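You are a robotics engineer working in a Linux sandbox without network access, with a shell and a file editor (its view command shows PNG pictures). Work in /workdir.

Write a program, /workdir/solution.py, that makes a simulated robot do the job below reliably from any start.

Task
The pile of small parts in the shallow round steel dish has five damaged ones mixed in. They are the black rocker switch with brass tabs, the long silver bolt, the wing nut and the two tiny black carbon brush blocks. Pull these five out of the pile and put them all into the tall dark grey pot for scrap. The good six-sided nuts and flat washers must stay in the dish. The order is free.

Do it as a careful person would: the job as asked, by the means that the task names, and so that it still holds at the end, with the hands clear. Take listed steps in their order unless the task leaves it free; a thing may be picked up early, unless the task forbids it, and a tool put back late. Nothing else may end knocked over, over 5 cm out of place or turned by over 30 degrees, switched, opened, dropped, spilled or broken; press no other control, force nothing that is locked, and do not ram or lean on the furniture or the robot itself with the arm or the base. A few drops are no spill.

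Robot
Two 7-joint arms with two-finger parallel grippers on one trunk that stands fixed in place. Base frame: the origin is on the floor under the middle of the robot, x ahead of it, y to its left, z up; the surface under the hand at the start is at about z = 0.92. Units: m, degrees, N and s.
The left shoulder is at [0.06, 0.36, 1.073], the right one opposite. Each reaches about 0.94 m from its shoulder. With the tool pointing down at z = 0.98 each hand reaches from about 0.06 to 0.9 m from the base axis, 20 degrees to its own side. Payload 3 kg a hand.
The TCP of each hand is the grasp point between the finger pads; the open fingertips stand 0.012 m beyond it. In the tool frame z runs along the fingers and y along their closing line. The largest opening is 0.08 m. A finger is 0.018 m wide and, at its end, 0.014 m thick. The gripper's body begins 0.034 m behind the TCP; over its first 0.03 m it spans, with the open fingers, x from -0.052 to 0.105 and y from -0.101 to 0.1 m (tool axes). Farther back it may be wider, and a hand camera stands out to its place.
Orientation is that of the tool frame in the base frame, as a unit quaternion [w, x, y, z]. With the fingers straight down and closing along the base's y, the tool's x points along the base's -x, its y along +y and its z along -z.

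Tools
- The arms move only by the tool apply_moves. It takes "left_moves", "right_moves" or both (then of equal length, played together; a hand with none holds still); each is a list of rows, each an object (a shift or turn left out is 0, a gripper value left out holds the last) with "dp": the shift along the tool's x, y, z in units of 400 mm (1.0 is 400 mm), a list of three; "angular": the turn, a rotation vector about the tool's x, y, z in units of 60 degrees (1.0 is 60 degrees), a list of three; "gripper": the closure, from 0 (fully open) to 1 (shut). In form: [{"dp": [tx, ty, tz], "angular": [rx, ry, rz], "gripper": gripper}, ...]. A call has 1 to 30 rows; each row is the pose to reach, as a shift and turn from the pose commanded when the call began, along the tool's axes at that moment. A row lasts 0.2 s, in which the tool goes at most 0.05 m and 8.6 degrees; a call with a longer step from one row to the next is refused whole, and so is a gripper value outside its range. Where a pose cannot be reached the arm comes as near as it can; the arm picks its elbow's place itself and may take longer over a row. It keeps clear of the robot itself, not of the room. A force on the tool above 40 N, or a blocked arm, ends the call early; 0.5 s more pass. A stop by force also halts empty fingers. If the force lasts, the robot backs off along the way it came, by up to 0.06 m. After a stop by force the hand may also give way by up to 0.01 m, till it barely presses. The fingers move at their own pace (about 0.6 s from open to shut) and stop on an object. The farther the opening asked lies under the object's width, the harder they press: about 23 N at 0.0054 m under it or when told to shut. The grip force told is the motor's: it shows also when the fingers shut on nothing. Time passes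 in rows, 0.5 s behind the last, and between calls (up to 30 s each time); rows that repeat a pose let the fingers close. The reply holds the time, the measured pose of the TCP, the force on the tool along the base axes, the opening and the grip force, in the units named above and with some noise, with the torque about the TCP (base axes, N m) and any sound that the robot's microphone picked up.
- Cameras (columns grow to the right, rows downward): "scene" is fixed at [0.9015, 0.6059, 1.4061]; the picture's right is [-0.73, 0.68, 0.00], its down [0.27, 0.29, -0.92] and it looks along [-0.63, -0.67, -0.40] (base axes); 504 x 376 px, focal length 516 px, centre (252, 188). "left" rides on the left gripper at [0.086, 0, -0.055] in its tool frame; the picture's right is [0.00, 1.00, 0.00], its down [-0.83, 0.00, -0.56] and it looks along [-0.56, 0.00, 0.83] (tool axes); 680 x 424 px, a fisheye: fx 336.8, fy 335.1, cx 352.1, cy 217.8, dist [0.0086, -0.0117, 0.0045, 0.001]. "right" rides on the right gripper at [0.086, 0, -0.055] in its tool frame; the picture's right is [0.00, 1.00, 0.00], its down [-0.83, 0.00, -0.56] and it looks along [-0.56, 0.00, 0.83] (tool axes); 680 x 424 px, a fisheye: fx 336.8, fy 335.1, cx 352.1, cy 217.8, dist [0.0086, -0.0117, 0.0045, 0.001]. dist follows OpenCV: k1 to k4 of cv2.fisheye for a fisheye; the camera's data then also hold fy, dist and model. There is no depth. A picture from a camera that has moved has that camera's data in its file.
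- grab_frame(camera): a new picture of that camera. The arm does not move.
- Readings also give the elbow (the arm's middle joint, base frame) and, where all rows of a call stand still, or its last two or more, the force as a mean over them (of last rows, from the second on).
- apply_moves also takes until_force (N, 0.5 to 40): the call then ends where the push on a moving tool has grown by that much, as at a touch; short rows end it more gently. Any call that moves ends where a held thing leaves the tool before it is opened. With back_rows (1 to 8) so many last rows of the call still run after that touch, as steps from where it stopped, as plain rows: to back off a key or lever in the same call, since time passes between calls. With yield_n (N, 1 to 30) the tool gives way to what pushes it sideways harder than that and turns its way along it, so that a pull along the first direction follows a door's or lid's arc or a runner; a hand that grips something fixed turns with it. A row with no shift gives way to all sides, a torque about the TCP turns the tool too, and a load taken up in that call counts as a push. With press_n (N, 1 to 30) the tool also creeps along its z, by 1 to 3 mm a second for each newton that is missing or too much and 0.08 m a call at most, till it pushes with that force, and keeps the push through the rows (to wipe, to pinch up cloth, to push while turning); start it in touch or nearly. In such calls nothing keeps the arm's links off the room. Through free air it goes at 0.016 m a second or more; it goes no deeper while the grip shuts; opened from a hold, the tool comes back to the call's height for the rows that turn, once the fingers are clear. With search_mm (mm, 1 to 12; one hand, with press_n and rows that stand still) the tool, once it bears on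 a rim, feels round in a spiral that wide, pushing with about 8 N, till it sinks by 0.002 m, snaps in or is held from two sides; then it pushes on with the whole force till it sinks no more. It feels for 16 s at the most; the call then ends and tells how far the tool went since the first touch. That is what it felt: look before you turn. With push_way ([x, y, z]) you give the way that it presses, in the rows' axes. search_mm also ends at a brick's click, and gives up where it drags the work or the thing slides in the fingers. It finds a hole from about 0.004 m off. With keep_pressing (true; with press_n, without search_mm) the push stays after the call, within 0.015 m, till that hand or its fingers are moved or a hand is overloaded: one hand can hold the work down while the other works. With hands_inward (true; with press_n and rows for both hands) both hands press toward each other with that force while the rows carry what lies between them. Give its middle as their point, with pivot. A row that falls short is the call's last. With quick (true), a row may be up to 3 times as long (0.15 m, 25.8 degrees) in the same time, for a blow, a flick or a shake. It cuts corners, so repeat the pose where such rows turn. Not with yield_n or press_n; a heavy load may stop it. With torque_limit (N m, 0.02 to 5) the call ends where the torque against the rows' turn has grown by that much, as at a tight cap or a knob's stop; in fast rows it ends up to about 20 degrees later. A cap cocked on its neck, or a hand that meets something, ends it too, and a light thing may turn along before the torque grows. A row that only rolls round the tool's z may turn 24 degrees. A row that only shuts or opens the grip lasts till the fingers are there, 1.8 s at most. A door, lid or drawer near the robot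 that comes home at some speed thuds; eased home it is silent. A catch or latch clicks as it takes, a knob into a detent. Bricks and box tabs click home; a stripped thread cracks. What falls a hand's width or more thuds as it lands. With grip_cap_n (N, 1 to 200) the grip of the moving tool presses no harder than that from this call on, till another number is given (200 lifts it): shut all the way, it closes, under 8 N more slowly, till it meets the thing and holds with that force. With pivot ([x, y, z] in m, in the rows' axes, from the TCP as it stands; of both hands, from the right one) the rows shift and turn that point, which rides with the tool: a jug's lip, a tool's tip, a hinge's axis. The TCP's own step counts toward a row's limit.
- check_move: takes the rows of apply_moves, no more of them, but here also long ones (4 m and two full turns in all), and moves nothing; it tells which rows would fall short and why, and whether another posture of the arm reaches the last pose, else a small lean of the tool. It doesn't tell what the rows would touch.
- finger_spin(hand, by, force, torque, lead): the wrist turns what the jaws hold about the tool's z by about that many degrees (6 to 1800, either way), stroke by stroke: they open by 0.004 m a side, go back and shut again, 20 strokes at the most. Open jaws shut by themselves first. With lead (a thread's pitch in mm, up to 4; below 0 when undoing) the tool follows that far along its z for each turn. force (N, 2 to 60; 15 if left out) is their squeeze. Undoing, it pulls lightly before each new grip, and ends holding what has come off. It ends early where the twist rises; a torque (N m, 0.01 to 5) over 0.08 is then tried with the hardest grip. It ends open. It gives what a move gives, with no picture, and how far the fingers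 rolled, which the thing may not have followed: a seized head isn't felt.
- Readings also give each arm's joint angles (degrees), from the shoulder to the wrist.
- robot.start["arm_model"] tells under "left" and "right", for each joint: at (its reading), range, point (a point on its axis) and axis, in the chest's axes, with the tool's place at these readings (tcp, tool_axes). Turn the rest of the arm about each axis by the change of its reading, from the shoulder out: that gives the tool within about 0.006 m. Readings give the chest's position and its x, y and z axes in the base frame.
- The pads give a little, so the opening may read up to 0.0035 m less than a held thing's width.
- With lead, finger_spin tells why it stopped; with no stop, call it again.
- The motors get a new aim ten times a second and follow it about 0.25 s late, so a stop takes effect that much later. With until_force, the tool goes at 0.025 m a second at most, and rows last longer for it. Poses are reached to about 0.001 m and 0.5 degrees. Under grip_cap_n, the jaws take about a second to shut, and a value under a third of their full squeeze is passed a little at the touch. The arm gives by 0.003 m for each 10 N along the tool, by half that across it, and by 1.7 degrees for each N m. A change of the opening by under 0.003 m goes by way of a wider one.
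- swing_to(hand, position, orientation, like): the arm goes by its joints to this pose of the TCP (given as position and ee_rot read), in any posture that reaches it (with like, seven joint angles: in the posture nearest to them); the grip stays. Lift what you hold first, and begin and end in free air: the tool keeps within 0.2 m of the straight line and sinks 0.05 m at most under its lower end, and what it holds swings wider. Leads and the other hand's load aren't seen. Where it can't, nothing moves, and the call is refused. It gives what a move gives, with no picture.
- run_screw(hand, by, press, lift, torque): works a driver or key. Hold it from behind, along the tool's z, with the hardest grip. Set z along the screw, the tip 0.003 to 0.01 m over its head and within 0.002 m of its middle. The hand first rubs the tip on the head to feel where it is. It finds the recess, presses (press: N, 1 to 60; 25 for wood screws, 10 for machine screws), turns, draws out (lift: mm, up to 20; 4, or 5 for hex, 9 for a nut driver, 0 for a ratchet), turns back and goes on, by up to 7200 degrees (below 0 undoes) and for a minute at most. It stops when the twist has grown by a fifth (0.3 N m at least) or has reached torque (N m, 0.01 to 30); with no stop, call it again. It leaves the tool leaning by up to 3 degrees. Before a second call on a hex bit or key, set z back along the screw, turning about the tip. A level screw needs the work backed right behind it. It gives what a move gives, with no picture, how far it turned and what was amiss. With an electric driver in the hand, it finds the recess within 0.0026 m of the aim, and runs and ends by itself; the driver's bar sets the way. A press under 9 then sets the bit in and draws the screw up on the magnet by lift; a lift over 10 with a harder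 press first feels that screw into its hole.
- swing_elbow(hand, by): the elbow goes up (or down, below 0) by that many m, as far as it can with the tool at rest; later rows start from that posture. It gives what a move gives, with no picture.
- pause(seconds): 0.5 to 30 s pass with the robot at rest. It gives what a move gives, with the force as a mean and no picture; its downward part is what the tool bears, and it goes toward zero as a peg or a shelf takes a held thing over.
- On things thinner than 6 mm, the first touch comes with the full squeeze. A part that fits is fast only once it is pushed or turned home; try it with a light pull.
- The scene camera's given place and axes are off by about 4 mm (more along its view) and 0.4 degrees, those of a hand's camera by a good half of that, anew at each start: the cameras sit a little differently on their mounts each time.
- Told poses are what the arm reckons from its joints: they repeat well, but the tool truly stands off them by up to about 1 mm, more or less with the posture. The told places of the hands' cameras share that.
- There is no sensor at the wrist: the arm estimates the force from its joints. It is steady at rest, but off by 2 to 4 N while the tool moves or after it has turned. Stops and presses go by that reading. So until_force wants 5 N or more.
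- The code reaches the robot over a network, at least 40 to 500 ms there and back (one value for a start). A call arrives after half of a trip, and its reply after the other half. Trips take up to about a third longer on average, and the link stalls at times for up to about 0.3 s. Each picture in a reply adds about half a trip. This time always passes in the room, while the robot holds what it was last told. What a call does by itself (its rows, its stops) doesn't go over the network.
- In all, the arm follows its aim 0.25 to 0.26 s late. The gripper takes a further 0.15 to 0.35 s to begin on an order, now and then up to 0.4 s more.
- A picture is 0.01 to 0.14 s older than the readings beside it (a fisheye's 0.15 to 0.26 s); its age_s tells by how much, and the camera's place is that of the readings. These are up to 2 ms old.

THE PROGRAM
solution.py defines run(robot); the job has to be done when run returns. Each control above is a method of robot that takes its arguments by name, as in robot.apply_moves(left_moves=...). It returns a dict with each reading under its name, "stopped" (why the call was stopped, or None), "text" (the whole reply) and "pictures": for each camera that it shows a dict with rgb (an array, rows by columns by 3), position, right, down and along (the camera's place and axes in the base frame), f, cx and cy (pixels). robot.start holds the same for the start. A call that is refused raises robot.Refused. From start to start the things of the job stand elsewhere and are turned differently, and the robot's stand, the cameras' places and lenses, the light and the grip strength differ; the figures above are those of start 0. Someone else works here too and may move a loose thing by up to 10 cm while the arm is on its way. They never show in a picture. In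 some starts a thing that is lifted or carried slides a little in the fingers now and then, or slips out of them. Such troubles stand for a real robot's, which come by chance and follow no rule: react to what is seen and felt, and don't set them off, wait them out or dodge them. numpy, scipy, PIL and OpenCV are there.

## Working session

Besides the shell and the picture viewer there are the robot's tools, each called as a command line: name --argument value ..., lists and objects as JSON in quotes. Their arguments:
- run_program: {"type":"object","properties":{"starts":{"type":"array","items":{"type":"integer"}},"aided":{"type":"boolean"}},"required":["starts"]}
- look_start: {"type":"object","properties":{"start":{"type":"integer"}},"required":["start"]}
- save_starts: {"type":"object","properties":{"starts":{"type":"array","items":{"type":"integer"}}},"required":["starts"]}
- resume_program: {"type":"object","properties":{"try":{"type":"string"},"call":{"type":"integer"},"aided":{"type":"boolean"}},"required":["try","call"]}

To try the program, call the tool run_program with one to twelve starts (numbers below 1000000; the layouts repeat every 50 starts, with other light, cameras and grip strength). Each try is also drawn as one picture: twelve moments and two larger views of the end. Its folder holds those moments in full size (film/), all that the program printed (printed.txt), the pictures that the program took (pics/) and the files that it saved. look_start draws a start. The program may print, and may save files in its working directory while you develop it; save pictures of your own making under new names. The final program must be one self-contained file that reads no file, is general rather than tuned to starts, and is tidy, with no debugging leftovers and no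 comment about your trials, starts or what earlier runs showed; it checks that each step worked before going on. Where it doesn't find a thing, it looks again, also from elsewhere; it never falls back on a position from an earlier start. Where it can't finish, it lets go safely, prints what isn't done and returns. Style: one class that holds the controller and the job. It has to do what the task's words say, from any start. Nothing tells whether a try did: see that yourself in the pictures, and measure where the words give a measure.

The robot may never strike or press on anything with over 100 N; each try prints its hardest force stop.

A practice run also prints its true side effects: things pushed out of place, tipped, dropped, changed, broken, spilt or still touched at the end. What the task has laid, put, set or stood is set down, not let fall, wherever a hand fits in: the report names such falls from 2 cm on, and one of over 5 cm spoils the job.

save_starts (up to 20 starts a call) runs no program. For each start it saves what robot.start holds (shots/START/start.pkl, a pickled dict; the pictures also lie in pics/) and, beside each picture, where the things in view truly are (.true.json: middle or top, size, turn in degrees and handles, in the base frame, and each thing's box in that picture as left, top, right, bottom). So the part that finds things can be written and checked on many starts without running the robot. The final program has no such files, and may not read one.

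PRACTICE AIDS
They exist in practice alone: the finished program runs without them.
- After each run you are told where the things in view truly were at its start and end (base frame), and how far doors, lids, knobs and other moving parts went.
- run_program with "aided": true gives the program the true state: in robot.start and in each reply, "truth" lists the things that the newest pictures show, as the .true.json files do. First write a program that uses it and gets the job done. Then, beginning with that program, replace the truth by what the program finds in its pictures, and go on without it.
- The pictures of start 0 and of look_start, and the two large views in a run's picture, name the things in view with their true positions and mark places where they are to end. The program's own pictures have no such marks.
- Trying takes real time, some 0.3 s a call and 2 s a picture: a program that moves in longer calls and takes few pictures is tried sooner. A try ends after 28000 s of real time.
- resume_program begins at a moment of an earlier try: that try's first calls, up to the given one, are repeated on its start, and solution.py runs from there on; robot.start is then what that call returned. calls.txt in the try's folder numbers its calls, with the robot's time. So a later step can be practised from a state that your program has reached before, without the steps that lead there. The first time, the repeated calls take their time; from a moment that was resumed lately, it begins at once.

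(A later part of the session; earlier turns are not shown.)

run_program --starts '[1,4,5,9,11,13,17,22,27,33,38,41]' --aided true

```text
start 1: the program ran to its end; ended at 735 s after 294 calls; force stops 0; side effects: none; picture: runs/021_start1/film.png
truly, at the start (base frame, m): spare switch middle [0.502, -0.08, 0.941], turned 90.0 degrees; steel quench pot middle [0.35, 0.255, 0.968], turned -2.0 degrees; bolt middle [0.569, -0.048, 0.943], turned 88.0 degrees; worn carbon brush middle [0.486, -0.076, 0.941], turned 91.0 degrees; used carbon brush middle [0.492, -0.017, 0.942], turned 90.0 degrees; wing nut middle [0.472, -0.05, 0.944], turned 90.0 degrees; nut middle [0.538, -0.095, 0.938], turned 90.0 degrees; spare switch rocker middle [0.513, -0.08, 0.941], turned to -10.0 degrees (shut -10.0, open 10.0); nut middle [0.519, -0.062, 0.938], turned 90.0 degrees; washer middle [0.55, -0.064, 0.935], turned 90.0 degrees; washer middle [0.532, -0.006, 0.935], turned 90.0 degrees; steel parts dish middle [0.52, -0.05, 0.941], turned 90.0 degrees; nut middle [0.519, -0.038, 0.938], turned 90.0 degrees; dusting brush middle [0.66, -0.41, 0.928], turned 98.0 degrees; washer middle [0.55, -0.036, 0.935], turned 90.0 degrees; top right small parts cabinet drawer middle [0.4, -0.644, 1.089], slid to 0.0 (shut 0.0, open 0.125)
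truly, at the end (base frame, m): steel quench pot middle [0.35, 0.256, 0.968], turned -1.0 degrees
truly, parts that move: spare switch rocker turns from -10 (shut) to 10 (open) degrees: -10 at the start, -10 to -10 on the way, -10 at the end; top right small parts cabinet drawer slides from 0 (shut) to 125 (open) mm: 0 at the start, 0 to 0 on the way, 0 at the end; middle right small parts cabinet drawer slides from 0 (shut) to 125 (open) mm: 0 at the start, 0 to 0 on the way, 0 at the end; top middle small parts cabinet drawer slides from 0 (shut) to 125 (open) mm: 0 at the start, 0 to 0 on the way, 0 at the end; brush box flap turns from 0 (shut) to 130 (open) degrees: -0 at the start, -0 to -0 on the way, -0 at the end
Done: the five damaged parts are in the pot.
+win63 DROP +bru15 dragbol +bol17 +swi48 +bru34 b b !!win51 b b +win41 | clock 735.0 cpu 164

start 4: the program ran to its end; ended at 1138 s after 499 calls; force stops 0; side effects: none; picture: runs/021_start4/film.png
truly, at the start (base frame, m): spare switch middle [0.452, -0.08, 0.941], turned 90.0 degrees; steel quench pot middle [0.482, 0.103, 0.968], turned -60.0 degrees; bolt middle [0.519, -0.048, 0.943], turned 88.0 degrees; worn carbon brush middle [0.436, -0.076, 0.941], turned 91.0 degrees; used carbon brush middle [0.442, -0.017, 0.942], turned 90.0 degrees; wing nut middle [0.422, -0.05, 0.944], turned 90.0 degrees; grinder plug middle [0.76, 0.259, 0.933], turned 110.0 degrees; pin spanner middle [0.681, 0.093, 0.924], turned 96.0 degrees; combination pliers handle middle [0.747, 0.366, 0.929], turned to 0.0 degrees (shut 0.0, open 32.0); combination pliers middle [0.732, 0.394, 0.929], turned -2.0 degrees; nut middle [0.488, -0.095, 0.938], turned 90.0 degrees; spare switch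 rocker middle [0.463, -0.08, 0.941], turned to -10.0 degrees (shut -10.0, open 10.0); nut middle [0.469, -0.062, 0.938], turned 90.0 degrees; washer middle [0.5, -0.064, 0.935], turned 90.0 degrees; steel parts dish middle [0.47, -0.05, 0.941], turned 90.0 degrees; insulating tape middle [0.75, 0.47, 0.929], turned 90.0 degrees
truly, at the end (base frame, m): steel quench pot middle [0.565, 0.083, 0.968], turned -62.0 degrees; steel flat bar middle [0.54, -0.51, 0.924], turned 90.0 degrees
truly, parts that move: combination pliers handle turns from 0 (shut) to 32 (open) degrees: 0 at the start, 0 to 0 on the way, 0 at the end; spare switch rocker turns from -10 (shut) to 10 (open) degrees: -10 at the start, -10 to -10 on the way, -10 at the end; top right small parts cabinet drawer slides from 0 (shut) to 125 (open) mm: 0 at the start, 0 to 0 on the way, 0 at the end; middle right small parts cabinet drawer slides from 0 (shut) to 125 (open) mm: 0 at the start, 0 to 0 on the way, 0 at the end; top middle small parts cabinet drawer slides from 0 (shut) to 125 (open) mm: 0 at the start, 0 to 0 on the way, 0 at the end; bottom right small parts cabinet drawer slides from 0 (shut) to 125 (open) mm: 0 at the start, 0 to 0 on the way, 0 at the end; brush box flap turns from 0 (shut) to 130 (open) degrees: -0 at the start, -0 to -0 on the way, -0 at the end
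Done: the five damaged parts are in the pot.
+win69 DROP Fbru Mwor SHOVEdish dragwin Mwor dragbol Mwor +bol63 Mwor dragwin Mwor stop !!swi29 Mwor dragwin Mwor slip !!win45 Mwor slip !!win36 Mwor +win36 Mwor stop !!swi40 Mwor stop !!swi43 Mwor stop !!swi57 Mwor stop dragbru Mwor dragbru +swi56 +bru35 +bru19 | clock 1137.7 cpu 299

start 5: the program ran to its end; ended at 704 s after 341 calls; force stops 0; side effects: none; picture: runs/021_start5/film.png
truly, at the start (base frame, m): spare switch middle [0.452, -0.08, 0.941], turned 90.0 degrees; steel quench pot middle [0.613, 0.236, 0.968], turned 104.0 degrees; bolt middle [0.519, -0.048, 0.943], turned 88.0 degrees; worn carbon brush middle [0.436, -0.077, 0.941], turned 91.0 degrees; used carbon brush middle [0.442, -0.017, 0.942], turned 90.0 degrees; wing nut middle [0.422, -0.05, 0.944], turned 90.0 degrees; dusting brush middle [0.61, -0.41, 0.928], turned 98.0 degrees; flat screwdriver middle [0.708, -0.183, 0.93], turned -70.0 degrees; nut middle [0.488, -0.095, 0.938], turned 90.0 degrees; spare switch rocker middle [0.462, -0.081, 0.941], turned to -10.0 degrees (shut -10.0, open 10.0); washer middle [0.5, -0.064, 0.935], turned 90.0 degrees; nut middle [0.469, -0.062, 0.938], turned 90.0 degrees; washer middle [0.5, -0.036, 0.935], turned 90.0 degrees; steel flat bar middle [0.54, -0.51, 0.924], turned 90.0 degrees; steel parts dish middle [0.47, -0.05, 0.941], turned 90.0 degrees; brush box flap middle [0.75, -0.075, 0.936], turned to -0.0 degrees (shut 0.0, open 130.0)
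truly, at the end (base frame, m): steel quench pot middle [0.613, 0.236, 0.968], turned 104.0 degrees; steel flat bar middle [0.54, -0.51, 0.924], turned 90.0 degrees
truly, parts that move: spare switch rocker turns from -10 (shut) to 10 (open) degrees: -10 at the start, -10 to -10 on the way, -10 at the end; brush box flap turns from 0 (shut) to 130 (open) degrees: -0 at the start, -0 to -0 on the way, -0 at the end; middle right small parts cabinet drawer slides from 0 (shut) to 125 (open) mm: 0 at the start, 0 to 0 on the way, 0 at the end; bottom right small parts cabinet drawer slides from 0 (shut) to 125 (open) mm: 0 at the start, 0 to 0 on the way, 0 at the end; middle middle small parts cabinet drawer slides from 0 (shut) to 125 (open) mm: 0 at the start, 0 to 0 on the way, 0 at the end; combination pliers handle turns from 0 (shut) to 32 (open) degrees: 0 at the start, 0 to 0 on the way, 0 at the end; diagonal pliers handle turns from 0 (shut) to 32 (open) degrees: 0 at the start, 0 to 0 on the way, 0 at the end
Done: the five damaged parts are in the pot.
+win62 slip DROP +bru16 dragbol SHOVEpot +bol10 +swi50 +bru29 b Fbru b Fbru Fbru b b b b b b +win29 | clock 704.2 cpu 203

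start 9: the program crashed; ended at 435 s after 209 calls; force stops 0; side effects: none; picture: runs/021_start9/film.png
truly, at the start (base frame, m): spare switch middle [0.502, -0.08, 0.941], turned 90.0 degrees; steel quench pot middle [0.462, 0.125, 0.968], turned -47.0 degrees; bolt middle [0.569, -0.048, 0.943], turned 88.0 degrees; worn carbon brush middle [0.486, -0.076, 0.941], turned 91.0 degrees; used carbon brush middle [0.492, -0.017, 0.942], turned 90.0 degrees; wing nut middle [0.472, -0.05, 0.944], turned 90.0 degrees; nut middle [0.538, -0.095, 0.938], turned 90.0 degrees; spare switch rocker middle [0.513, -0.08, 0.941], turned to -10.0 degrees (shut -10.0, open 10.0); washer middle [0.55, -0.064, 0.935], turned 90.0 degrees; nut middle [0.519, -0.062, 0.938], turned 90.0 degrees; steel parts dish middle [0.52, -0.05, 0.941], turned 90.0 degrees; washer middle [0.55, -0.036, 0.935], turned 90.0 degrees; nut middle [0.519, -0.038, 0.938], turned 90.0 degrees; flat screwdriver middle [0.759, -0.183, 0.93], turned -70.0 degrees; dusting brush middle [0.66, -0.41, 0.928], turned 98.0 degrees; washer middle [0.532, -0.006, 0.935], turned 90.0 degrees
truly, at the end (base frame, m): steel quench pot middle [0.463, 0.126, 0.968], turned -47.0 degrees; bolt middle [0.465, 0.055, 0.926], turned 56.0 degrees; washer middle [0.532, -0.006, 0.935], turned 90.0 degrees; nut middle [0.519, -0.038, 0.938], turned 90.0 degrees; washer middle [0.545, -0.035, 0.935], turned 90.0 degrees; steel parts dish middle [0.52, -0.05, 0.941], turned 90.0 degrees; nut middle [0.521, -0.061, 0.938], turned 89.0 degrees; washer middle [0.541, -0.06, 0.935], turned 88.0 degrees; nut middle [0.538, -0.095, 0.938], turned 90.0 degrees; pin spanner middle [0.731, 0.093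, 0.924], turned 96.0 degrees; top right small parts cabinet drawer middle [0.4, -0.644, 1.089], slid to 0.0 (shut 0.0, open 0.125); brush box flap middle [0.8, -0.075, 0.936], turned to -0.0 degrees (shut 0.0, open 130.0); carbon brush box middle [0.8, -0.075, 0.928], turned 104.0 degrees; middle right small parts cabinet drawer middle [0.4, -0.644, 1.018], slid to 0.0 (shut 0.0, open 0.125); top middle small parts cabinet drawer middle [0.4, -0.74, 1.089], slid to 0.0 (shut 0.0, open 0.125); flat screwdriver middle [0.759, -0.183, 0.93], turned -70.0 degrees
truly, parts that move: spare switch rocker turns from -10 (shut) to 10 (open) degrees: -10 at the start, -10 to -9.9 on the way, -9.9 at the end; top right small parts cabinet drawer slides from 0 (shut) to 125 (open) mm: 0 at the start, 0 to 0 on the way, 0 at the end; middle right small parts cabinet drawer slides from 0 (shut) to 125 (open) mm: 0 at the start, 0 to 0 on the way, 0 at the end; top middle small parts cabinet drawer slides from 0 (shut) to 125 (open) mm: 0 at the start, 0 to 0 on the way, 0 at the end; bottom right small parts cabinet drawer slides from 0 (shut) to 125 (open) mm: 0 at the start, 0 to 0 on the way, 0 at the end; middle middle small parts cabinet drawer slides from 0 (shut) to 125 (open) mm: 0 at the start, 0 to 0 on the way, 0 at the end; brush box flap turns from 0 (shut) to 130 (open) degrees: -0 at the start, -0 to -0 on the way, -0 at the end
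Traceback (most recent call last):
  File "solution.py", line 1392, in run
    d.run()
    ~~~~~^^
  File "solution.py", line 1227, in run
    self.work()
    ~~~~~~~~~^^
  File "solution.py", line 1348, in work
    if not CFG.get('clutter'): return super().work()
                                      ~~~~~~~~~~~~^^
  File "solution.py", line 1218, in work
    targets, parts = self.seek()
                     ~~~~~~~~~^^
  File "solution.py", line 1199, in seek
    parts = self.survey_bench(spot)
  File "solution.py", line 1310, in survey_bench
    return super().survey_bench(*a)
           ~~~~~~~~~~~~~~~~~~~~^^^^
  File "solution.py", line 1017, in survey_bench
    parts = self.recognise(self.circle_round(centre), centre, BENCH, 70)
  File "solution.py", line 1325, in recognise
    else: s = 'FALSE:' + s; self.ev += ['F' + p.kind[:3]] * (level == FLOOR or p.kind in SCRAP and p.certainty > .55 and not p.crowded)
                                       ~~~~~~~~~~~~~~~~~~~^~~~~~~~~~~~~~~~~~~~~~~~~~~~~~~~~~~~~~~~~~~~~~~~~~~~~~~~~~~~~~~~~~~~~~~~~~~~~
TypeError: can't multiply sequence by non-int of type 'numpy.bool'

start 11: the program crashed; ended at 675 s after 328 calls; force stops 0; side effects: none; picture: runs/021_start11/film.png
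truly, at the start (base frame, m): spare switch middle [0.452, -0.03, 0.941], turned 90.0 degrees; steel quench pot middle [0.419, 0.149, 0.968], turned 21.0 degrees; bolt middle [0.519, 0.002, 0.943], turned 88.0 degrees; worn carbon brush middle [0.436, -0.027, 0.941], turned 91.0 degrees; used carbon brush middle [0.442, 0.033, 0.942], turned 90.0 degrees; wing nut middle [0.422, 0.0, 0.944], turned 90.0 degrees; nut middle [0.488, -0.045, 0.938], turned 90.0 degrees; spare switch rocker middle [0.462, -0.031, 0.941], turned to -10.0 degrees (shut -10.0, open 10.0); nut middle [0.469, -0.012, 0.938], turned 90.0 degrees; washer middle [0.5, -0.014, 0.935], turned 90.0 degrees; steel parts dish middle [0.47, 0.0, 0.941], turned 90.0 degrees; nut middle [0.469, 0.012, 0.938], turned 90.0 degrees; washer middle [0.5, 0.014, 0.935], turned 90.0 degrees; dusting brush middle [0.61, -0.36, 0.928], turned 98.0 degrees; washer middle [0.482, 0.044, 0.935], turned 90.0 degrees; pin spanner middle [0.681, 0.143, 0.924], turned 96.0 degrees
truly, at the end (base frame, m): steel quench pot middle [0.419, 0.149, 0.968], turned 21.0 degrees; wing nut middle [0.443, 0.08, 0.931], turned 111.0 degrees; washer middle [0.482, 0.044, 0.935], turned 90.0 degrees; washer middle [0.495, 0.014, 0.935], turned 90.0 degrees; nut middle [0.469, 0.012, 0.938], turned 90.0 degrees; pin spanner middle [0.681, 0.143, 0.924], turned 96.0 degrees; steel parts dish middle [0.47, 0.0, 0.941], turned 90.0 degrees; washer middle [0.491, -0.011, 0.935], turned 98.0 degrees; nut middle [0.47, -0.012, 0.938], turned 91.0 degrees; nut middle [0.488, -0.045, 0.938], turned 90.0 degrees; grinder plug middle [0.76, 0.309, 0.933], turned 110.0 degrees; combination pliers handle middle [0.747, 0.416, 0.929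], turned to 0.0 degrees (shut 0.0, open 32.0); brush box flap middle [0.75, -0.025, 0.936], turned to -0.0 degrees (shut 0.0, open 130.0); carbon brush box middle [0.75, -0.025, 0.928], turned 104.0 degrees; combination pliers middle [0.732, 0.443, 0.929], turned -2.0 degrees; diagonal pliers middle [0.876, 0.304, 0.929], turned 81.0 degrees
truly, parts that move: spare switch rocker turns from -10 (shut) to 10 (open) degrees: -10 at the start, -10 to -10 on the way, -10 at the end; top right small parts cabinet drawer slides from 0 (shut) to 125 (open) mm: 0 at the start, 0 to 0 on the way, 0 at the end; middle right small parts cabinet drawer slides from 0 (shut) to 125 (open) mm: 0 at the start, 0 to 0 on the way, 0 at the end; top middle small parts cabinet drawer slides from 0 (shut) to 125 (open) mm: 0 at the start, 0 to 0 on the way, 0 at the end; bottom right small parts cabinet drawer slides from 0 (shut) to 125 (open) mm: 0 at the start, 0 to 0 on the way, 0 at the end; middle middle small parts cabinet drawer slides from 0 (shut) to 125 (open) mm: 0 at the start, 0 to 0 on the way, 0 at the end; brush box flap turns from 0 (shut) to 130 (open) degrees: -0 at the start, -0 to -0 on the way, -0 at the end; combination pliers handle turns from 0 (shut) to 32 (open) degrees: 0 at the start, 0 to 0 on the way, 0 at the end
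Traceback (most recent call last):
  File "solution.py", line 1392, in run
    d.run()
    ~~~~~^^
  File "solution.py", line 1227, in run
    self.work()
    ~~~~~~~~~^^
  File "solution.py", line 1348, in work
    if not CFG.get('clutter'): return super().work()
                                      ~~~~~~~~~~~~^^
  File "solution.py", line 1218, in work
    targets, parts = self.seek()
                     ~~~~~~~~~^^
  File "solution.py", line 1199, in seek
    parts = self.survey_bench(spot)
  File "solution.py", line 1310, in survey_bench
    return super().survey_bench(*a)
           ~~~~~~~~~~~~~~~~~~~~^^^^
  File "solution.py", line 1017, in survey_bench
    parts = self.recognise(self.circle_round(centre), centre, BENCH, 70)
  File "solution.py", line 1325, in recognise
    else: s = 'FALSE:' + s; self.ev += ['F' + p.kind[:3]] * (level == FLOOR or p.kind in SCRAP and p.certainty > .55 and not p.crowded)
                                       ~~~~~~~~~~~~~~~~~~~^~~~~~~~~~~~~~~~~~~~~~~~~~~~~~~~~~~~~~~~~~~~~~~~~~~~~~~~~~~~~~~~~~~~~~~~~~~~~
TypeError: can't multiply sequence by non-int of type 'numpy.bool'

start 13: the program ran to its end; ended at 782 s after 352 calls; force stops 0; side effects: none; picture: runs/021_start13/film.png
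truly, at the start (base frame, m): spare switch middle [0.502, -0.08, 0.941], turned 90.0 degrees; steel quench pot middle [0.377, 0.088, 0.968], turned -12.0 degrees; bolt middle [0.569, -0.048, 0.943], turned 88.0 degrees; worn carbon brush middle [0.486, -0.077, 0.941], turned 91.0 degrees; used carbon brush middle [0.492, -0.017, 0.942], turned 90.0 degrees; wing nut middle [0.472, -0.05, 0.944], turned 90.0 degrees; spare switch rocker middle [0.512, -0.081, 0.941], turned to -10.0 degrees (shut -10.0, open 10.0); nut middle [0.538, -0.095, 0.938], turned 90.0 degrees; nut middle [0.519, -0.062, 0.938], turned 90.0 degrees; washer middle [0.55, -0.064, 0.935], turned 90.0 degrees; nut middle [0.519, -0.038, 0.938], turned 90.0 degrees; steel parts dish middle [0.52, -0.05, 0.941], turned 90.0 degrees; washer middle [0.55, -0.036, 0.935], turned 90.0 degrees; pin spanner middle [0.731, 0.093, 0.924], turned 96.0 degrees; washer middle [0.532, -0.006, 0.935], turned 90.0 degrees; grinder plug middle [0.81, 0.259, 0.933], turned 110.0 degrees
truly, at the end (base frame, m): steel quench pot middle [0.374, 0.047, 0.968], turned -12.0 degrees
truly, parts that move: spare switch rocker turns from -10 (shut) to 10 (open) degrees: -10 at the start, -10 to -10 on the way, -10 at the end; top right small parts cabinet drawer slides from 0 (shut) to 125 (open) mm: 0 at the start, 0 to 0 on the way, 0 at the end; middle right small parts cabinet drawer slides from 0 (shut) to 125 (open) mm: 0 at the start, 0 to 0 on the way, 0 at the end; top middle small parts cabinet drawer slides from 0 (shut) to 125 (open) mm: 0 at the start, 0 to 0 on the way, 0 at the end; bottom right small parts cabinet drawer slides from 0 (shut) to 125 (open) mm: 0 at the start, 0 to 0 on the way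, 0 at the end; brush box flap turns from 0 (shut) to 130 (open) degrees: -0 at the start, -0 to -0 on the way, -0 at the end
Done: the five damaged parts are in the pot.
+win72 +bru15 DROP dragbol +bol15 +swi48 SHOVEpot +bru34 Fbru b Fbru Fbru b Fbru b b b b slide b +bru15 | clock 782.1 cpu 214

start 17: the program ran to its end; ended at 541 s after 251 calls; force stops 0; side effects: none; picture: runs/021_start17/film.png
truly, at the start (base frame, m): spare switch middle [0.452, -0.13, 0.941], turned 90.0 degrees; steel quench pot middle [0.462, 0.201, 0.968], turned 20.0 degrees; bolt middle [0.519, -0.098, 0.943], turned 88.0 degrees; worn carbon brush middle [0.436, -0.126, 0.941], turned 91.0 degrees; used carbon brush middle [0.442, -0.067, 0.942], turned 90.0 degrees; wing nut middle [0.422, -0.1, 0.944], turned 90.0 degrees; dusting brush middle [0.61, -0.46, 0.928], turned 98.0 degrees; nut middle [0.488, -0.145, 0.938], turned 90.0 degrees; spare switch rocker middle [0.463, -0.13, 0.941], turned to -10.0 degrees (shut -10.0, open 10.0); flat screwdriver middle [0.709, -0.233, 0.93], turned -70.0 degrees; pin spanner middle [0.681, 0.043, 0.924], turned 96.0 degrees; washer middle [0.5, -0.114, 0.935], turned 90.0 degrees; grinder plug middle [0.76, 0.209, 0.933], turned 110.0 degrees; nut middle [0.469, -0.112, 0.938], turned 90.0 degrees; steel parts dish middle [0.47, -0.1, 0.941], turned 90.0 degrees; washer middle [0.5, -0.086, 0.935], turned 90.0 degrees
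truly, at the end (base frame, m): steel quench pot middle [0.462, 0.202, 0.968], turned 20.0 degrees
truly, parts that move: spare switch rocker turns from -10 (shut) to 10 (open) degrees: -10 at the start, -10 to -10 on the way, -10 at the end; top right small parts cabinet drawer slides from 0 (shut) to 125 (open) mm: 0 at the start, 0 to 0 on the way, 0 at the end; middle right small parts cabinet drawer slides from 0 (shut) to 125 (open) mm: 0 at the start, 0 to 0 on the way, 0 at the end; combination pliers handle turns from 0 (shut) to 32 (open) degrees: 0 at the start, 0 to 0 on the way, 0 at the end; bottom right small parts cabinet drawer slides from 0 (shut) to 125 (open) mm: 0 at the start, 0 to 0 on the way, 0 at the end; brush box flap turns from 0 (shut) to 130 (open) degrees: -0 at the start, -0 to -0 on the way, -0 at the end
Done: the five damaged parts are in the pot.
+win67 DROP +bru15 dragbol +bol54 +swi49 +bru25 b b +win48 | clock 540.5 cpu 126

start 22: the program crashed; ended at 519 s after 245 calls; force stops 0; side effects: none; picture: runs/021_start22/film.png
truly, at the start (base frame, m): spare switch middle [0.452, -0.08, 0.941], turned 90.0 degrees; steel quench pot middle [0.329, 0.131, 0.968], turned 127.0 degrees; bolt middle [0.519, -0.048, 0.943], turned 88.0 degrees; worn carbon brush middle [0.436, -0.077, 0.941], turned 91.0 degrees; used carbon brush middle [0.442, -0.017, 0.942], turned 90.0 degrees; wing nut middle [0.422, -0.05, 0.944], turned 90.0 degrees; dusting brush middle [0.61, -0.41, 0.928], turned 98.0 degrees; pin spanner middle [0.681, 0.093, 0.924], turned 96.0 degrees; grinder plug middle [0.76, 0.259, 0.933], turned 110.0 degrees; washer middle [0.482, -0.006, 0.935], turned 90.0 degrees; steel flat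 bar middle [0.54, -0.51, 0.924], turned 90.0 degrees; flat screwdriver middle [0.708, -0.183, 0.93], turned -70.0 degrees; combination pliers handle middle [0.747, 0.366, 0.929], turned to 0.0 degrees (shut 0.0, open 32.0); washer middle [0.5, -0.036, 0.935], turned 90.0 degrees; nut middle [0.469, -0.038, 0.938], turned 90.0 degrees; combination pliers middle [0.732, 0.393, 0.929], turned -2.0 degrees
truly, at the end (base frame, m): steel quench pot middle [0.329, 0.131, 0.968], turned 127.0 degrees; used carbon brush middle [0.409, 0.124, 0.923], turned 76.0 degrees; washer middle [0.482, -0.006, 0.935], turned 90.0 degrees; nut middle [0.469, -0.038, 0.938], turned 90.0 degrees; steel parts dish middle [0.47, -0.05, 0.941], turned 90.0 degrees; nut middle [0.47, -0.062, 0.938], turned 91.0 degrees; washer middle [0.494, -0.037, 0.935], turned 88.0 degrees; washer middle [0.496, -0.064, 0.935], turned 89.0 degrees; nut middle [0.488, -0.095, 0.938], turned 90.0 degrees; pin spanner middle [0.681, 0.093, 0.924], turned 96.0 degrees; brush box flap middle [0.75, -0.075, 0.936], turned to -0.0 degrees (shut 0.0, open 130.0); carbon brush box middle [0.75, -0.075, 0.928], turned 104.0 degrees; flat screwdriver middle [0.708, -0.183, 0.93], turned -70.0 degrees; grinder plug middle [0.76, 0.259, 0.933], turned 110.0 degrees; steel flat bar middle [0.54, -0.51, 0.924], turned 90.0 degrees
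truly, parts that move: combination pliers handle turns from 0 (shut) to 32 (open) degrees: 0 at the start, 0 to 0 on the way, 0 at the end; top right small parts cabinet drawer slides from 0 (shut) to 125 (open) mm: 0 at the start, 0 to 0 on the way, 0 at the end; middle right small parts cabinet drawer slides from 0 (shut) to 125 (open) mm: 0 at the start, 0 to 0 on the way, 0 at the end; top middle small parts cabinet drawer slides from 0 (shut) to 125 (open) mm: 0 at the start, 0 to 0 on the way, 0 at the end; bottom right small parts cabinet drawer slides from 0 (shut) to 125 (open) mm: 0 at the start, 0 to 0 on the way, 0 at the end; spare switch rocker turns from -10 (shut) to 10 (open) degrees: -10 at the start, -10 to -10 on the way, -10 at the end; brush box flap turns from 0 (shut) to 130 (open) degrees: -0 at the start, -0 to -0 on the way, -0 at the end
Traceback (most recent call last):
  File "solution.py", line 1392, in run
    d.run()
    ~~~~~^^
  File "solution.py", line 1227, in run
    self.work()
    ~~~~~~~~~^^
  File "solution.py", line 1348, in work
    if not CFG.get('clutter'): return super().work()
                                      ~~~~~~~~~~~~^^
  File "solution.py", line 1218, in work
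    targets, parts = self.seek()
                     ~~~~~~~~~^^
  File "solution.py", line 1199, in seek
    parts = self.survey_bench(spot)
  File "solution.py", line 1310, in survey_bench
    return super().survey_bench(*a)
           ~~~~~~~~~~~~~~~~~~~~^^^^
  File "solution.py", line 1017, in survey_bench
    parts = self.recognise(self.circle_round(centre), centre, BENCH, 70)
  File "solution.py", line 1325, in recognise
    else: s = 'FALSE:' + s; self.ev += ['F' + p.kind[:3]] * (level == FLOOR or p.kind in SCRAP and p.certainty > .55 and not p.crowded)
                                       ~~~~~~~~~~~~~~~~~~~^~~~~~~~~~~~~~~~~~~~~~~~~~~~~~~~~~~~~~~~~~~~~~~~~~~~~~~~~~~~~~~~~~~~~~~~~~~~~
TypeError: can't multiply sequence by non-int of type 'numpy.bool'

start 27: the program crashed; ended at 423 s after 211 calls; force stops 0; side effects: none; picture: runs/021_start27/film.png
truly, at the start (base frame, m): spare switch middle [0.452, -0.08, 0.941], turned 90.0 degrees; steel quench pot middle [0.374, 0.114, 0.968], turned -25.0 degrees; bolt middle [0.519, -0.048, 0.943], turned 88.0 degrees; worn carbon brush middle [0.436, -0.076, 0.941], turned 91.0 degrees; used carbon brush middle [0.442, -0.017, 0.942], turned 90.0 degrees; wing nut middle [0.422, -0.05, 0.944], turned 90.0 degrees; washer middle [0.482, -0.006, 0.935], turned 90.0 degrees; nut middle [0.469, -0.038, 0.938], turned 90.0 degrees; washer middle [0.5, -0.036, 0.935], turned 90.0 degrees; steel parts dish middle [0.47, -0.05, 0.941], turned 90.0 degrees; nut middle [0.469, -0.062, 0.938], turned 90.0 degrees; washer middle [0.5, -0.064, 0.935], turned 90.0 degrees; spare switch rocker middle [0.463, -0.08, 0.941], turned to -10.0 degrees (shut -10.0, open 10.0); nut middle [0.488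, -0.095, 0.938], turned 90.0 degrees; pin spanner middle [0.681, 0.093, 0.924], turned 96.0 degrees; dusting brush middle [0.61, -0.41, 0.928], turned 98.0 degrees
truly, at the end (base frame, m): spare switch middle [0.348, 0.061, 0.938], turned 7.0 degrees; steel quench pot middle [0.337, 0.05, 0.968], turned -25.0 degrees; bolt middle [0.337, 0.056, 0.933], turned 89.0 degrees; worn carbon brush middle [0.309, 0.035, 0.927], turned 171.0 degrees; used carbon brush middle [0.309, 0.054, 0.927], turned 21.0 degrees; wing nut middle [0.353, -0.029, 0.926], turned -169.0 degrees; spare switch rocker middle [0.349, 0.05, 0.938], turned to -10.0 degrees (shut -10.0, open 10.0); washer middle [0.482, -0.006, 0.935], turned 90.0 degrees; nut middle [0.469, -0.038, 0.938], turned 90.0 degrees; steel parts dish middle [0.47, -0.05, 0.941], turned 90.0 degrees; washer middle [0.495, -0.035, 0.935], turned 92.0 degrees; nut middle [0.47, -0.061, 0.938], turned 94.0 degrees; washer middle [0.492, -0.061, 0.935], turned 89.0 degrees; nut middle [0.488, -0.095, 0.938], turned 90.0 degrees; top right small parts cabinet drawer middle [0.35, -0.644, 1.089], slid to 0.0 (shut 0.0, open 0.125); pin spanner middle [0.681, 0.093, 0.924], turned 96.0 degrees
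truly, parts that move: spare switch rocker turns from -10 (shut) to 10 (open) degrees: -10 at the start, -10 to -10 on the way, -10 at the end; top right small parts cabinet drawer slides from 0 (shut) to 125 (open) mm: 0 at the start, 0 to 0 on the way, 0 at the end; middle right small parts cabinet drawer slides from 0 (shut) to 125 (open) mm: 0 at the start, 0 to 0 on the way, 0 at the end; top middle small parts cabinet drawer slides from 0 (shut) to 125 (open) mm: 0 at the start, 0 to 0 on the way, 0 at the end; bottom right small parts cabinet drawer slides from 0 (shut) to 125 (open) mm: 0 at the start, 0 to 0 on the way, 0 at the end; brush box flap turns from 0 (shut) to 130 (open) degrees: -0 at the start, -0 to -0 on the way, -0 at the end
Traceback (most recent call last):
  File "solution.py", line 1392, in run
    d.run()
    ~~~~~^^
  File "solution.py", line 1227, in run
    self.work()
    ~~~~~~~~~^^
  File "solution.py", line 1348, in work
    if not CFG.get('clutter'): return super().work()
                                      ~~~~~~~~~~~~^^
  File "solution.py", line 1218, in work
    targets, parts = self.seek()
                     ~~~~~~~~~^^
  File "solution.py", line 1199, in seek
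    parts = self.survey_bench(spot)
  File "solution.py", line 1310, in survey_bench
    return super().survey_bench(*a)
           ~~~~~~~~~~~~~~~~~~~~^^^^
  File "solution.py", line 1017, in survey_bench
    parts = self.recognise(self.circle_round(centre), centre, BENCH, 70)
  File "solution.py", line 1325, in recognise
    else: s = 'FALSE:' + s; self.ev += ['F' + p.kind[:3]] * (level == FLOOR or p.kind in SCRAP and p.certainty > .55 and not p.crowded)
                                       ~~~~~~~~~~~~~~~~~~~^~~~~~~~~~~~~~~~~~~~~~~~~~~~~~~~~~~~~~~~~~~~~~~~~~~~~~~~~~~~~~~~~~~~~~~~~~~~~
TypeError: can't multiply sequence by non-int of type 'numpy.bool'

start 33: the program ran to its end; ended at 613 s after 281 calls; force stops 0; side effects: none; picture: runs/021_start33/film.png
truly, at the start (base frame, m): spare switch middle [0.452, -0.03, 0.941], turned 90.0 degrees; steel quench pot middle [0.4, 0.183, 0.968], turned 134.0 degrees; bolt middle [0.519, 0.002, 0.943], turned 88.0 degrees; worn carbon brush middle [0.436, -0.027, 0.941], turned 91.0 degrees; used carbon brush middle [0.442, 0.033, 0.942], turned 90.0 degrees; wing nut middle [0.422, 0.0, 0.944], turned 90.0 degrees; nut middle [0.488, -0.045, 0.938], turned 90.0 degrees; dusting brush middle [0.61, -0.36, 0.928], turned 98.0 degrees; spare switch rocker middle [0.462, -0.031, 0.941], turned to -10.0 degrees (shut -10.0, open 10.0); pin spanner middle [0.681, 0.143, 0.924], turned 96.0 degrees; flat screwdriver middle [0.708, -0.133, 0.93], turned -70.0 degrees; washer middle [0.5, -0.014, 0.935], turned 90.0 degrees; nut middle [0.469, -0.012, 0.938], turned 90.0 degrees; grinder plug middle [0.76, 0.309, 0.933], turned 110.0 degrees; steel parts dish middle [0.47, 0.0, 0.941], turned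 90.0 degrees; washer middle [0.5, 0.014, 0.935], turned 90.0 degrees
truly, at the end (base frame, m): steel quench pot middle [0.44, 0.182, 0.968], turned 133.0 degrees; steel flat bar middle [0.54, -0.46, 0.924], turned 90.0 degrees
truly, parts that move: spare switch rocker turns from -10 (shut) to 10 (open) degrees: -10 at the start, -10 to -10 on the way, -10 at the end; middle right small parts cabinet drawer slides from 0 (shut) to 125 (open) mm: 0 at the start, 0 to 0 on the way, 0 at the end; bottom right small parts cabinet drawer slides from 0 (shut) to 125 (open) mm: 0 at the start, 0 to 0 on the way, 0 at the end; combination pliers handle turns from 0 (shut) to 32 (open) degrees: 0 at the start, 0 to 0 on the way, 0 at the end; brush box flap turns from 0 (shut) to 130 (open) degrees: -0 at the start, -0 to -0 on the way, -0 at the end; bottom middle small parts cabinet drawer slides from 0 (shut) to 125 (open) mm: 0 at the start, 0 to 0 on the way, 0 at the end
Done: the five damaged parts are in the pot.
+win66 dragbol +bol16 SHOVEpot +bru21 +swi48 +bru30 DROP b slide b +bru47 | clock 613.2 cpu 147

start 38: the program ran to its end; ended at 539 s after 266 calls; force stops 0; side effects: none; picture: runs/021_start38/film.png
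truly, at the start (base frame, m): spare switch middle [0.452, -0.03, 0.941], turned 90.0 degrees; steel quench pot middle [0.41, 0.382, 0.968], turned 121.0 degrees; bolt middle [0.519, 0.002, 0.943], turned 88.0 degrees; worn carbon brush middle [0.436, -0.027, 0.941], turned 91.0 degrees; used carbon brush middle [0.442, 0.033, 0.942], turned 90.0 degrees; wing nut middle [0.422, 0.0, 0.944], turned 90.0 degrees; nut middle [0.488, -0.045, 0.938], turned 90.0 degrees; washer middle [0.5, -0.014, 0.935], turned 90.0 degrees; nut middle [0.469, -0.012, 0.938], turned 90.0 degrees; steel parts dish middle [0.47, 0.0, 0.941], turned 90.0 degrees; washer middle [0.5, 0.014, 0.935], turned 90.0 degrees; nut middle [0.469, 0.012, 0.938], turned 90.0 degrees; washer middle [0.482, 0.044, 0.935], turned 90.0 degrees; flat screwdriver middle [0.708, -0.133, 0.93], turned -70.0 degrees; dusting brush middle [0.61, -0.36, 0.928], turned 98.0 degrees; pin spanner middle [0.681, 0.143, 0.924], turned 96.0 degrees
truly, at the end (base frame, m): steel quench pot middle [0.41, 0.382, 0.968], turned 121.0 degrees; steel flat bar middle [0.54, -0.46, 0.924], turned 90.0 degrees
truly, parts that move: middle right small parts cabinet drawer slides from 0 (shut) to 125 (open) mm: 0 at the start, 0 to 0 on the way, 0 at the end; bottom right small parts cabinet drawer slides from 0 (shut) to 125 (open) mm: 0 at the start, 0 to 0 on the way, 0 at the end; middle middle small parts cabinet drawer slides from 0 (shut) to 125 (open) mm: 0 at the start, 0 to 0 on the way, 0 at the end; combination pliers handle turns from 0 (shut) to 32 (open) degrees: 0 at the start, 0 to 0 on the way, 0 at the end; brush box flap turns from 0 (shut) to 130 (open) degrees: -0 at the start, -0 to -0 on the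 way, -0 at the end; spare switch rocker turns from -10 (shut) to 10 (open) degrees: -10 at the start, -10 to -10 on the way, -10 at the end; bottom middle small parts cabinet drawer slides from 0 (shut) to 125 (open) mm: 0 at the start, 0 to 0 on the way, 0 at the end
Done: the five damaged parts are in the pot.
SHOVEdish !!win71 +win68 +bru16 DROP dragbol +bol21 +bru19 +swi48 +bru35 | clock 538.9 cpu 123

start 41: the program ran to its end; ended at 1059 s after 459 calls; force stops 0; side effects: none; picture: runs/021_start41/film.png
truly, at the start (base frame, m): spare switch middle [0.452, -0.08, 0.941], turned 90.0 degrees; steel quench pot middle [0.302, 0.137, 0.968], turned 30.0 degrees; bolt middle [0.519, -0.048, 0.943], turned 88.0 degrees; worn carbon brush middle [0.436, -0.076, 0.941], turned 91.0 degrees; used carbon brush middle [0.442, -0.017, 0.942], turned 90.0 degrees; wing nut middle [0.422, -0.05, 0.944], turned 90.0 degrees; flat screwdriver middle [0.709, -0.183, 0.93], turned -70.0 degrees; dusting brush middle [0.61, -0.41, 0.928], turned 98.0 degrees; nut middle [0.488, -0.095, 0.938], turned 90.0 degrees; brush box flap middle [0.75, -0.075, 0.936], turned to -0.0 degrees (shut 0.0, open 130.0); blue lead middle [0.811, -0.165, 0.921], turned 104.0 degrees; tape measure middle [0.865, -0.281, 0.937], turned 93.0 degrees; washer middle [0.5, -0.064, 0.935], turned 90.0 degrees; carbon brush box middle [0.75, -0.075, 0.928], turned 104.0 degrees; spare switch rocker middle [0.463, -0.08, 0.941], turned to -10.0 degrees (shut -10.0, open 10.0); grinder plug middle [0.76, 0.259, 0.933], turned 110.0 degrees
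truly, at the end (base frame, m): steel quench pot middle [0.302, 0.137, 0.968], turned 30.0 degrees; steel flat bar middle [0.54, -0.51, 0.924], turned 90.0 degrees
truly, parts that move: brush box flap turns from 0 (shut) to 130 (open) degrees: -0 at the start, -0 to -0 on the way, -0 at the end; spare switch rocker turns from -10 (shut) to 10 (open) degrees: -10 at the start, -10 to -10 on the way, -10 at the end; middle right small parts cabinet drawer slides from 0 (shut) to 125 (open) mm: 0 at the start, 0 to 0 on the way, 0 at the end; bottom right small parts cabinet drawer slides from 0 (shut) to 125 (open) mm: 0 at the start, 0 to 0 on the way, 0 at the end; combination pliers handle turns from 0 (shut) to 32 (open) degrees: 0 at the start, 0 to 0 on the way, 0 at the end
Done: the five damaged parts are in the pot.
+win56 DROP SHOVEdish !!bru16 +bru16 +swi49 +bru21 b Fbru Fbru b b b b +win51 b Fbru Fbru b b b b b b b Mwor Muse POT dragbol +bol15 | clock 1058.6 cpu 299
```

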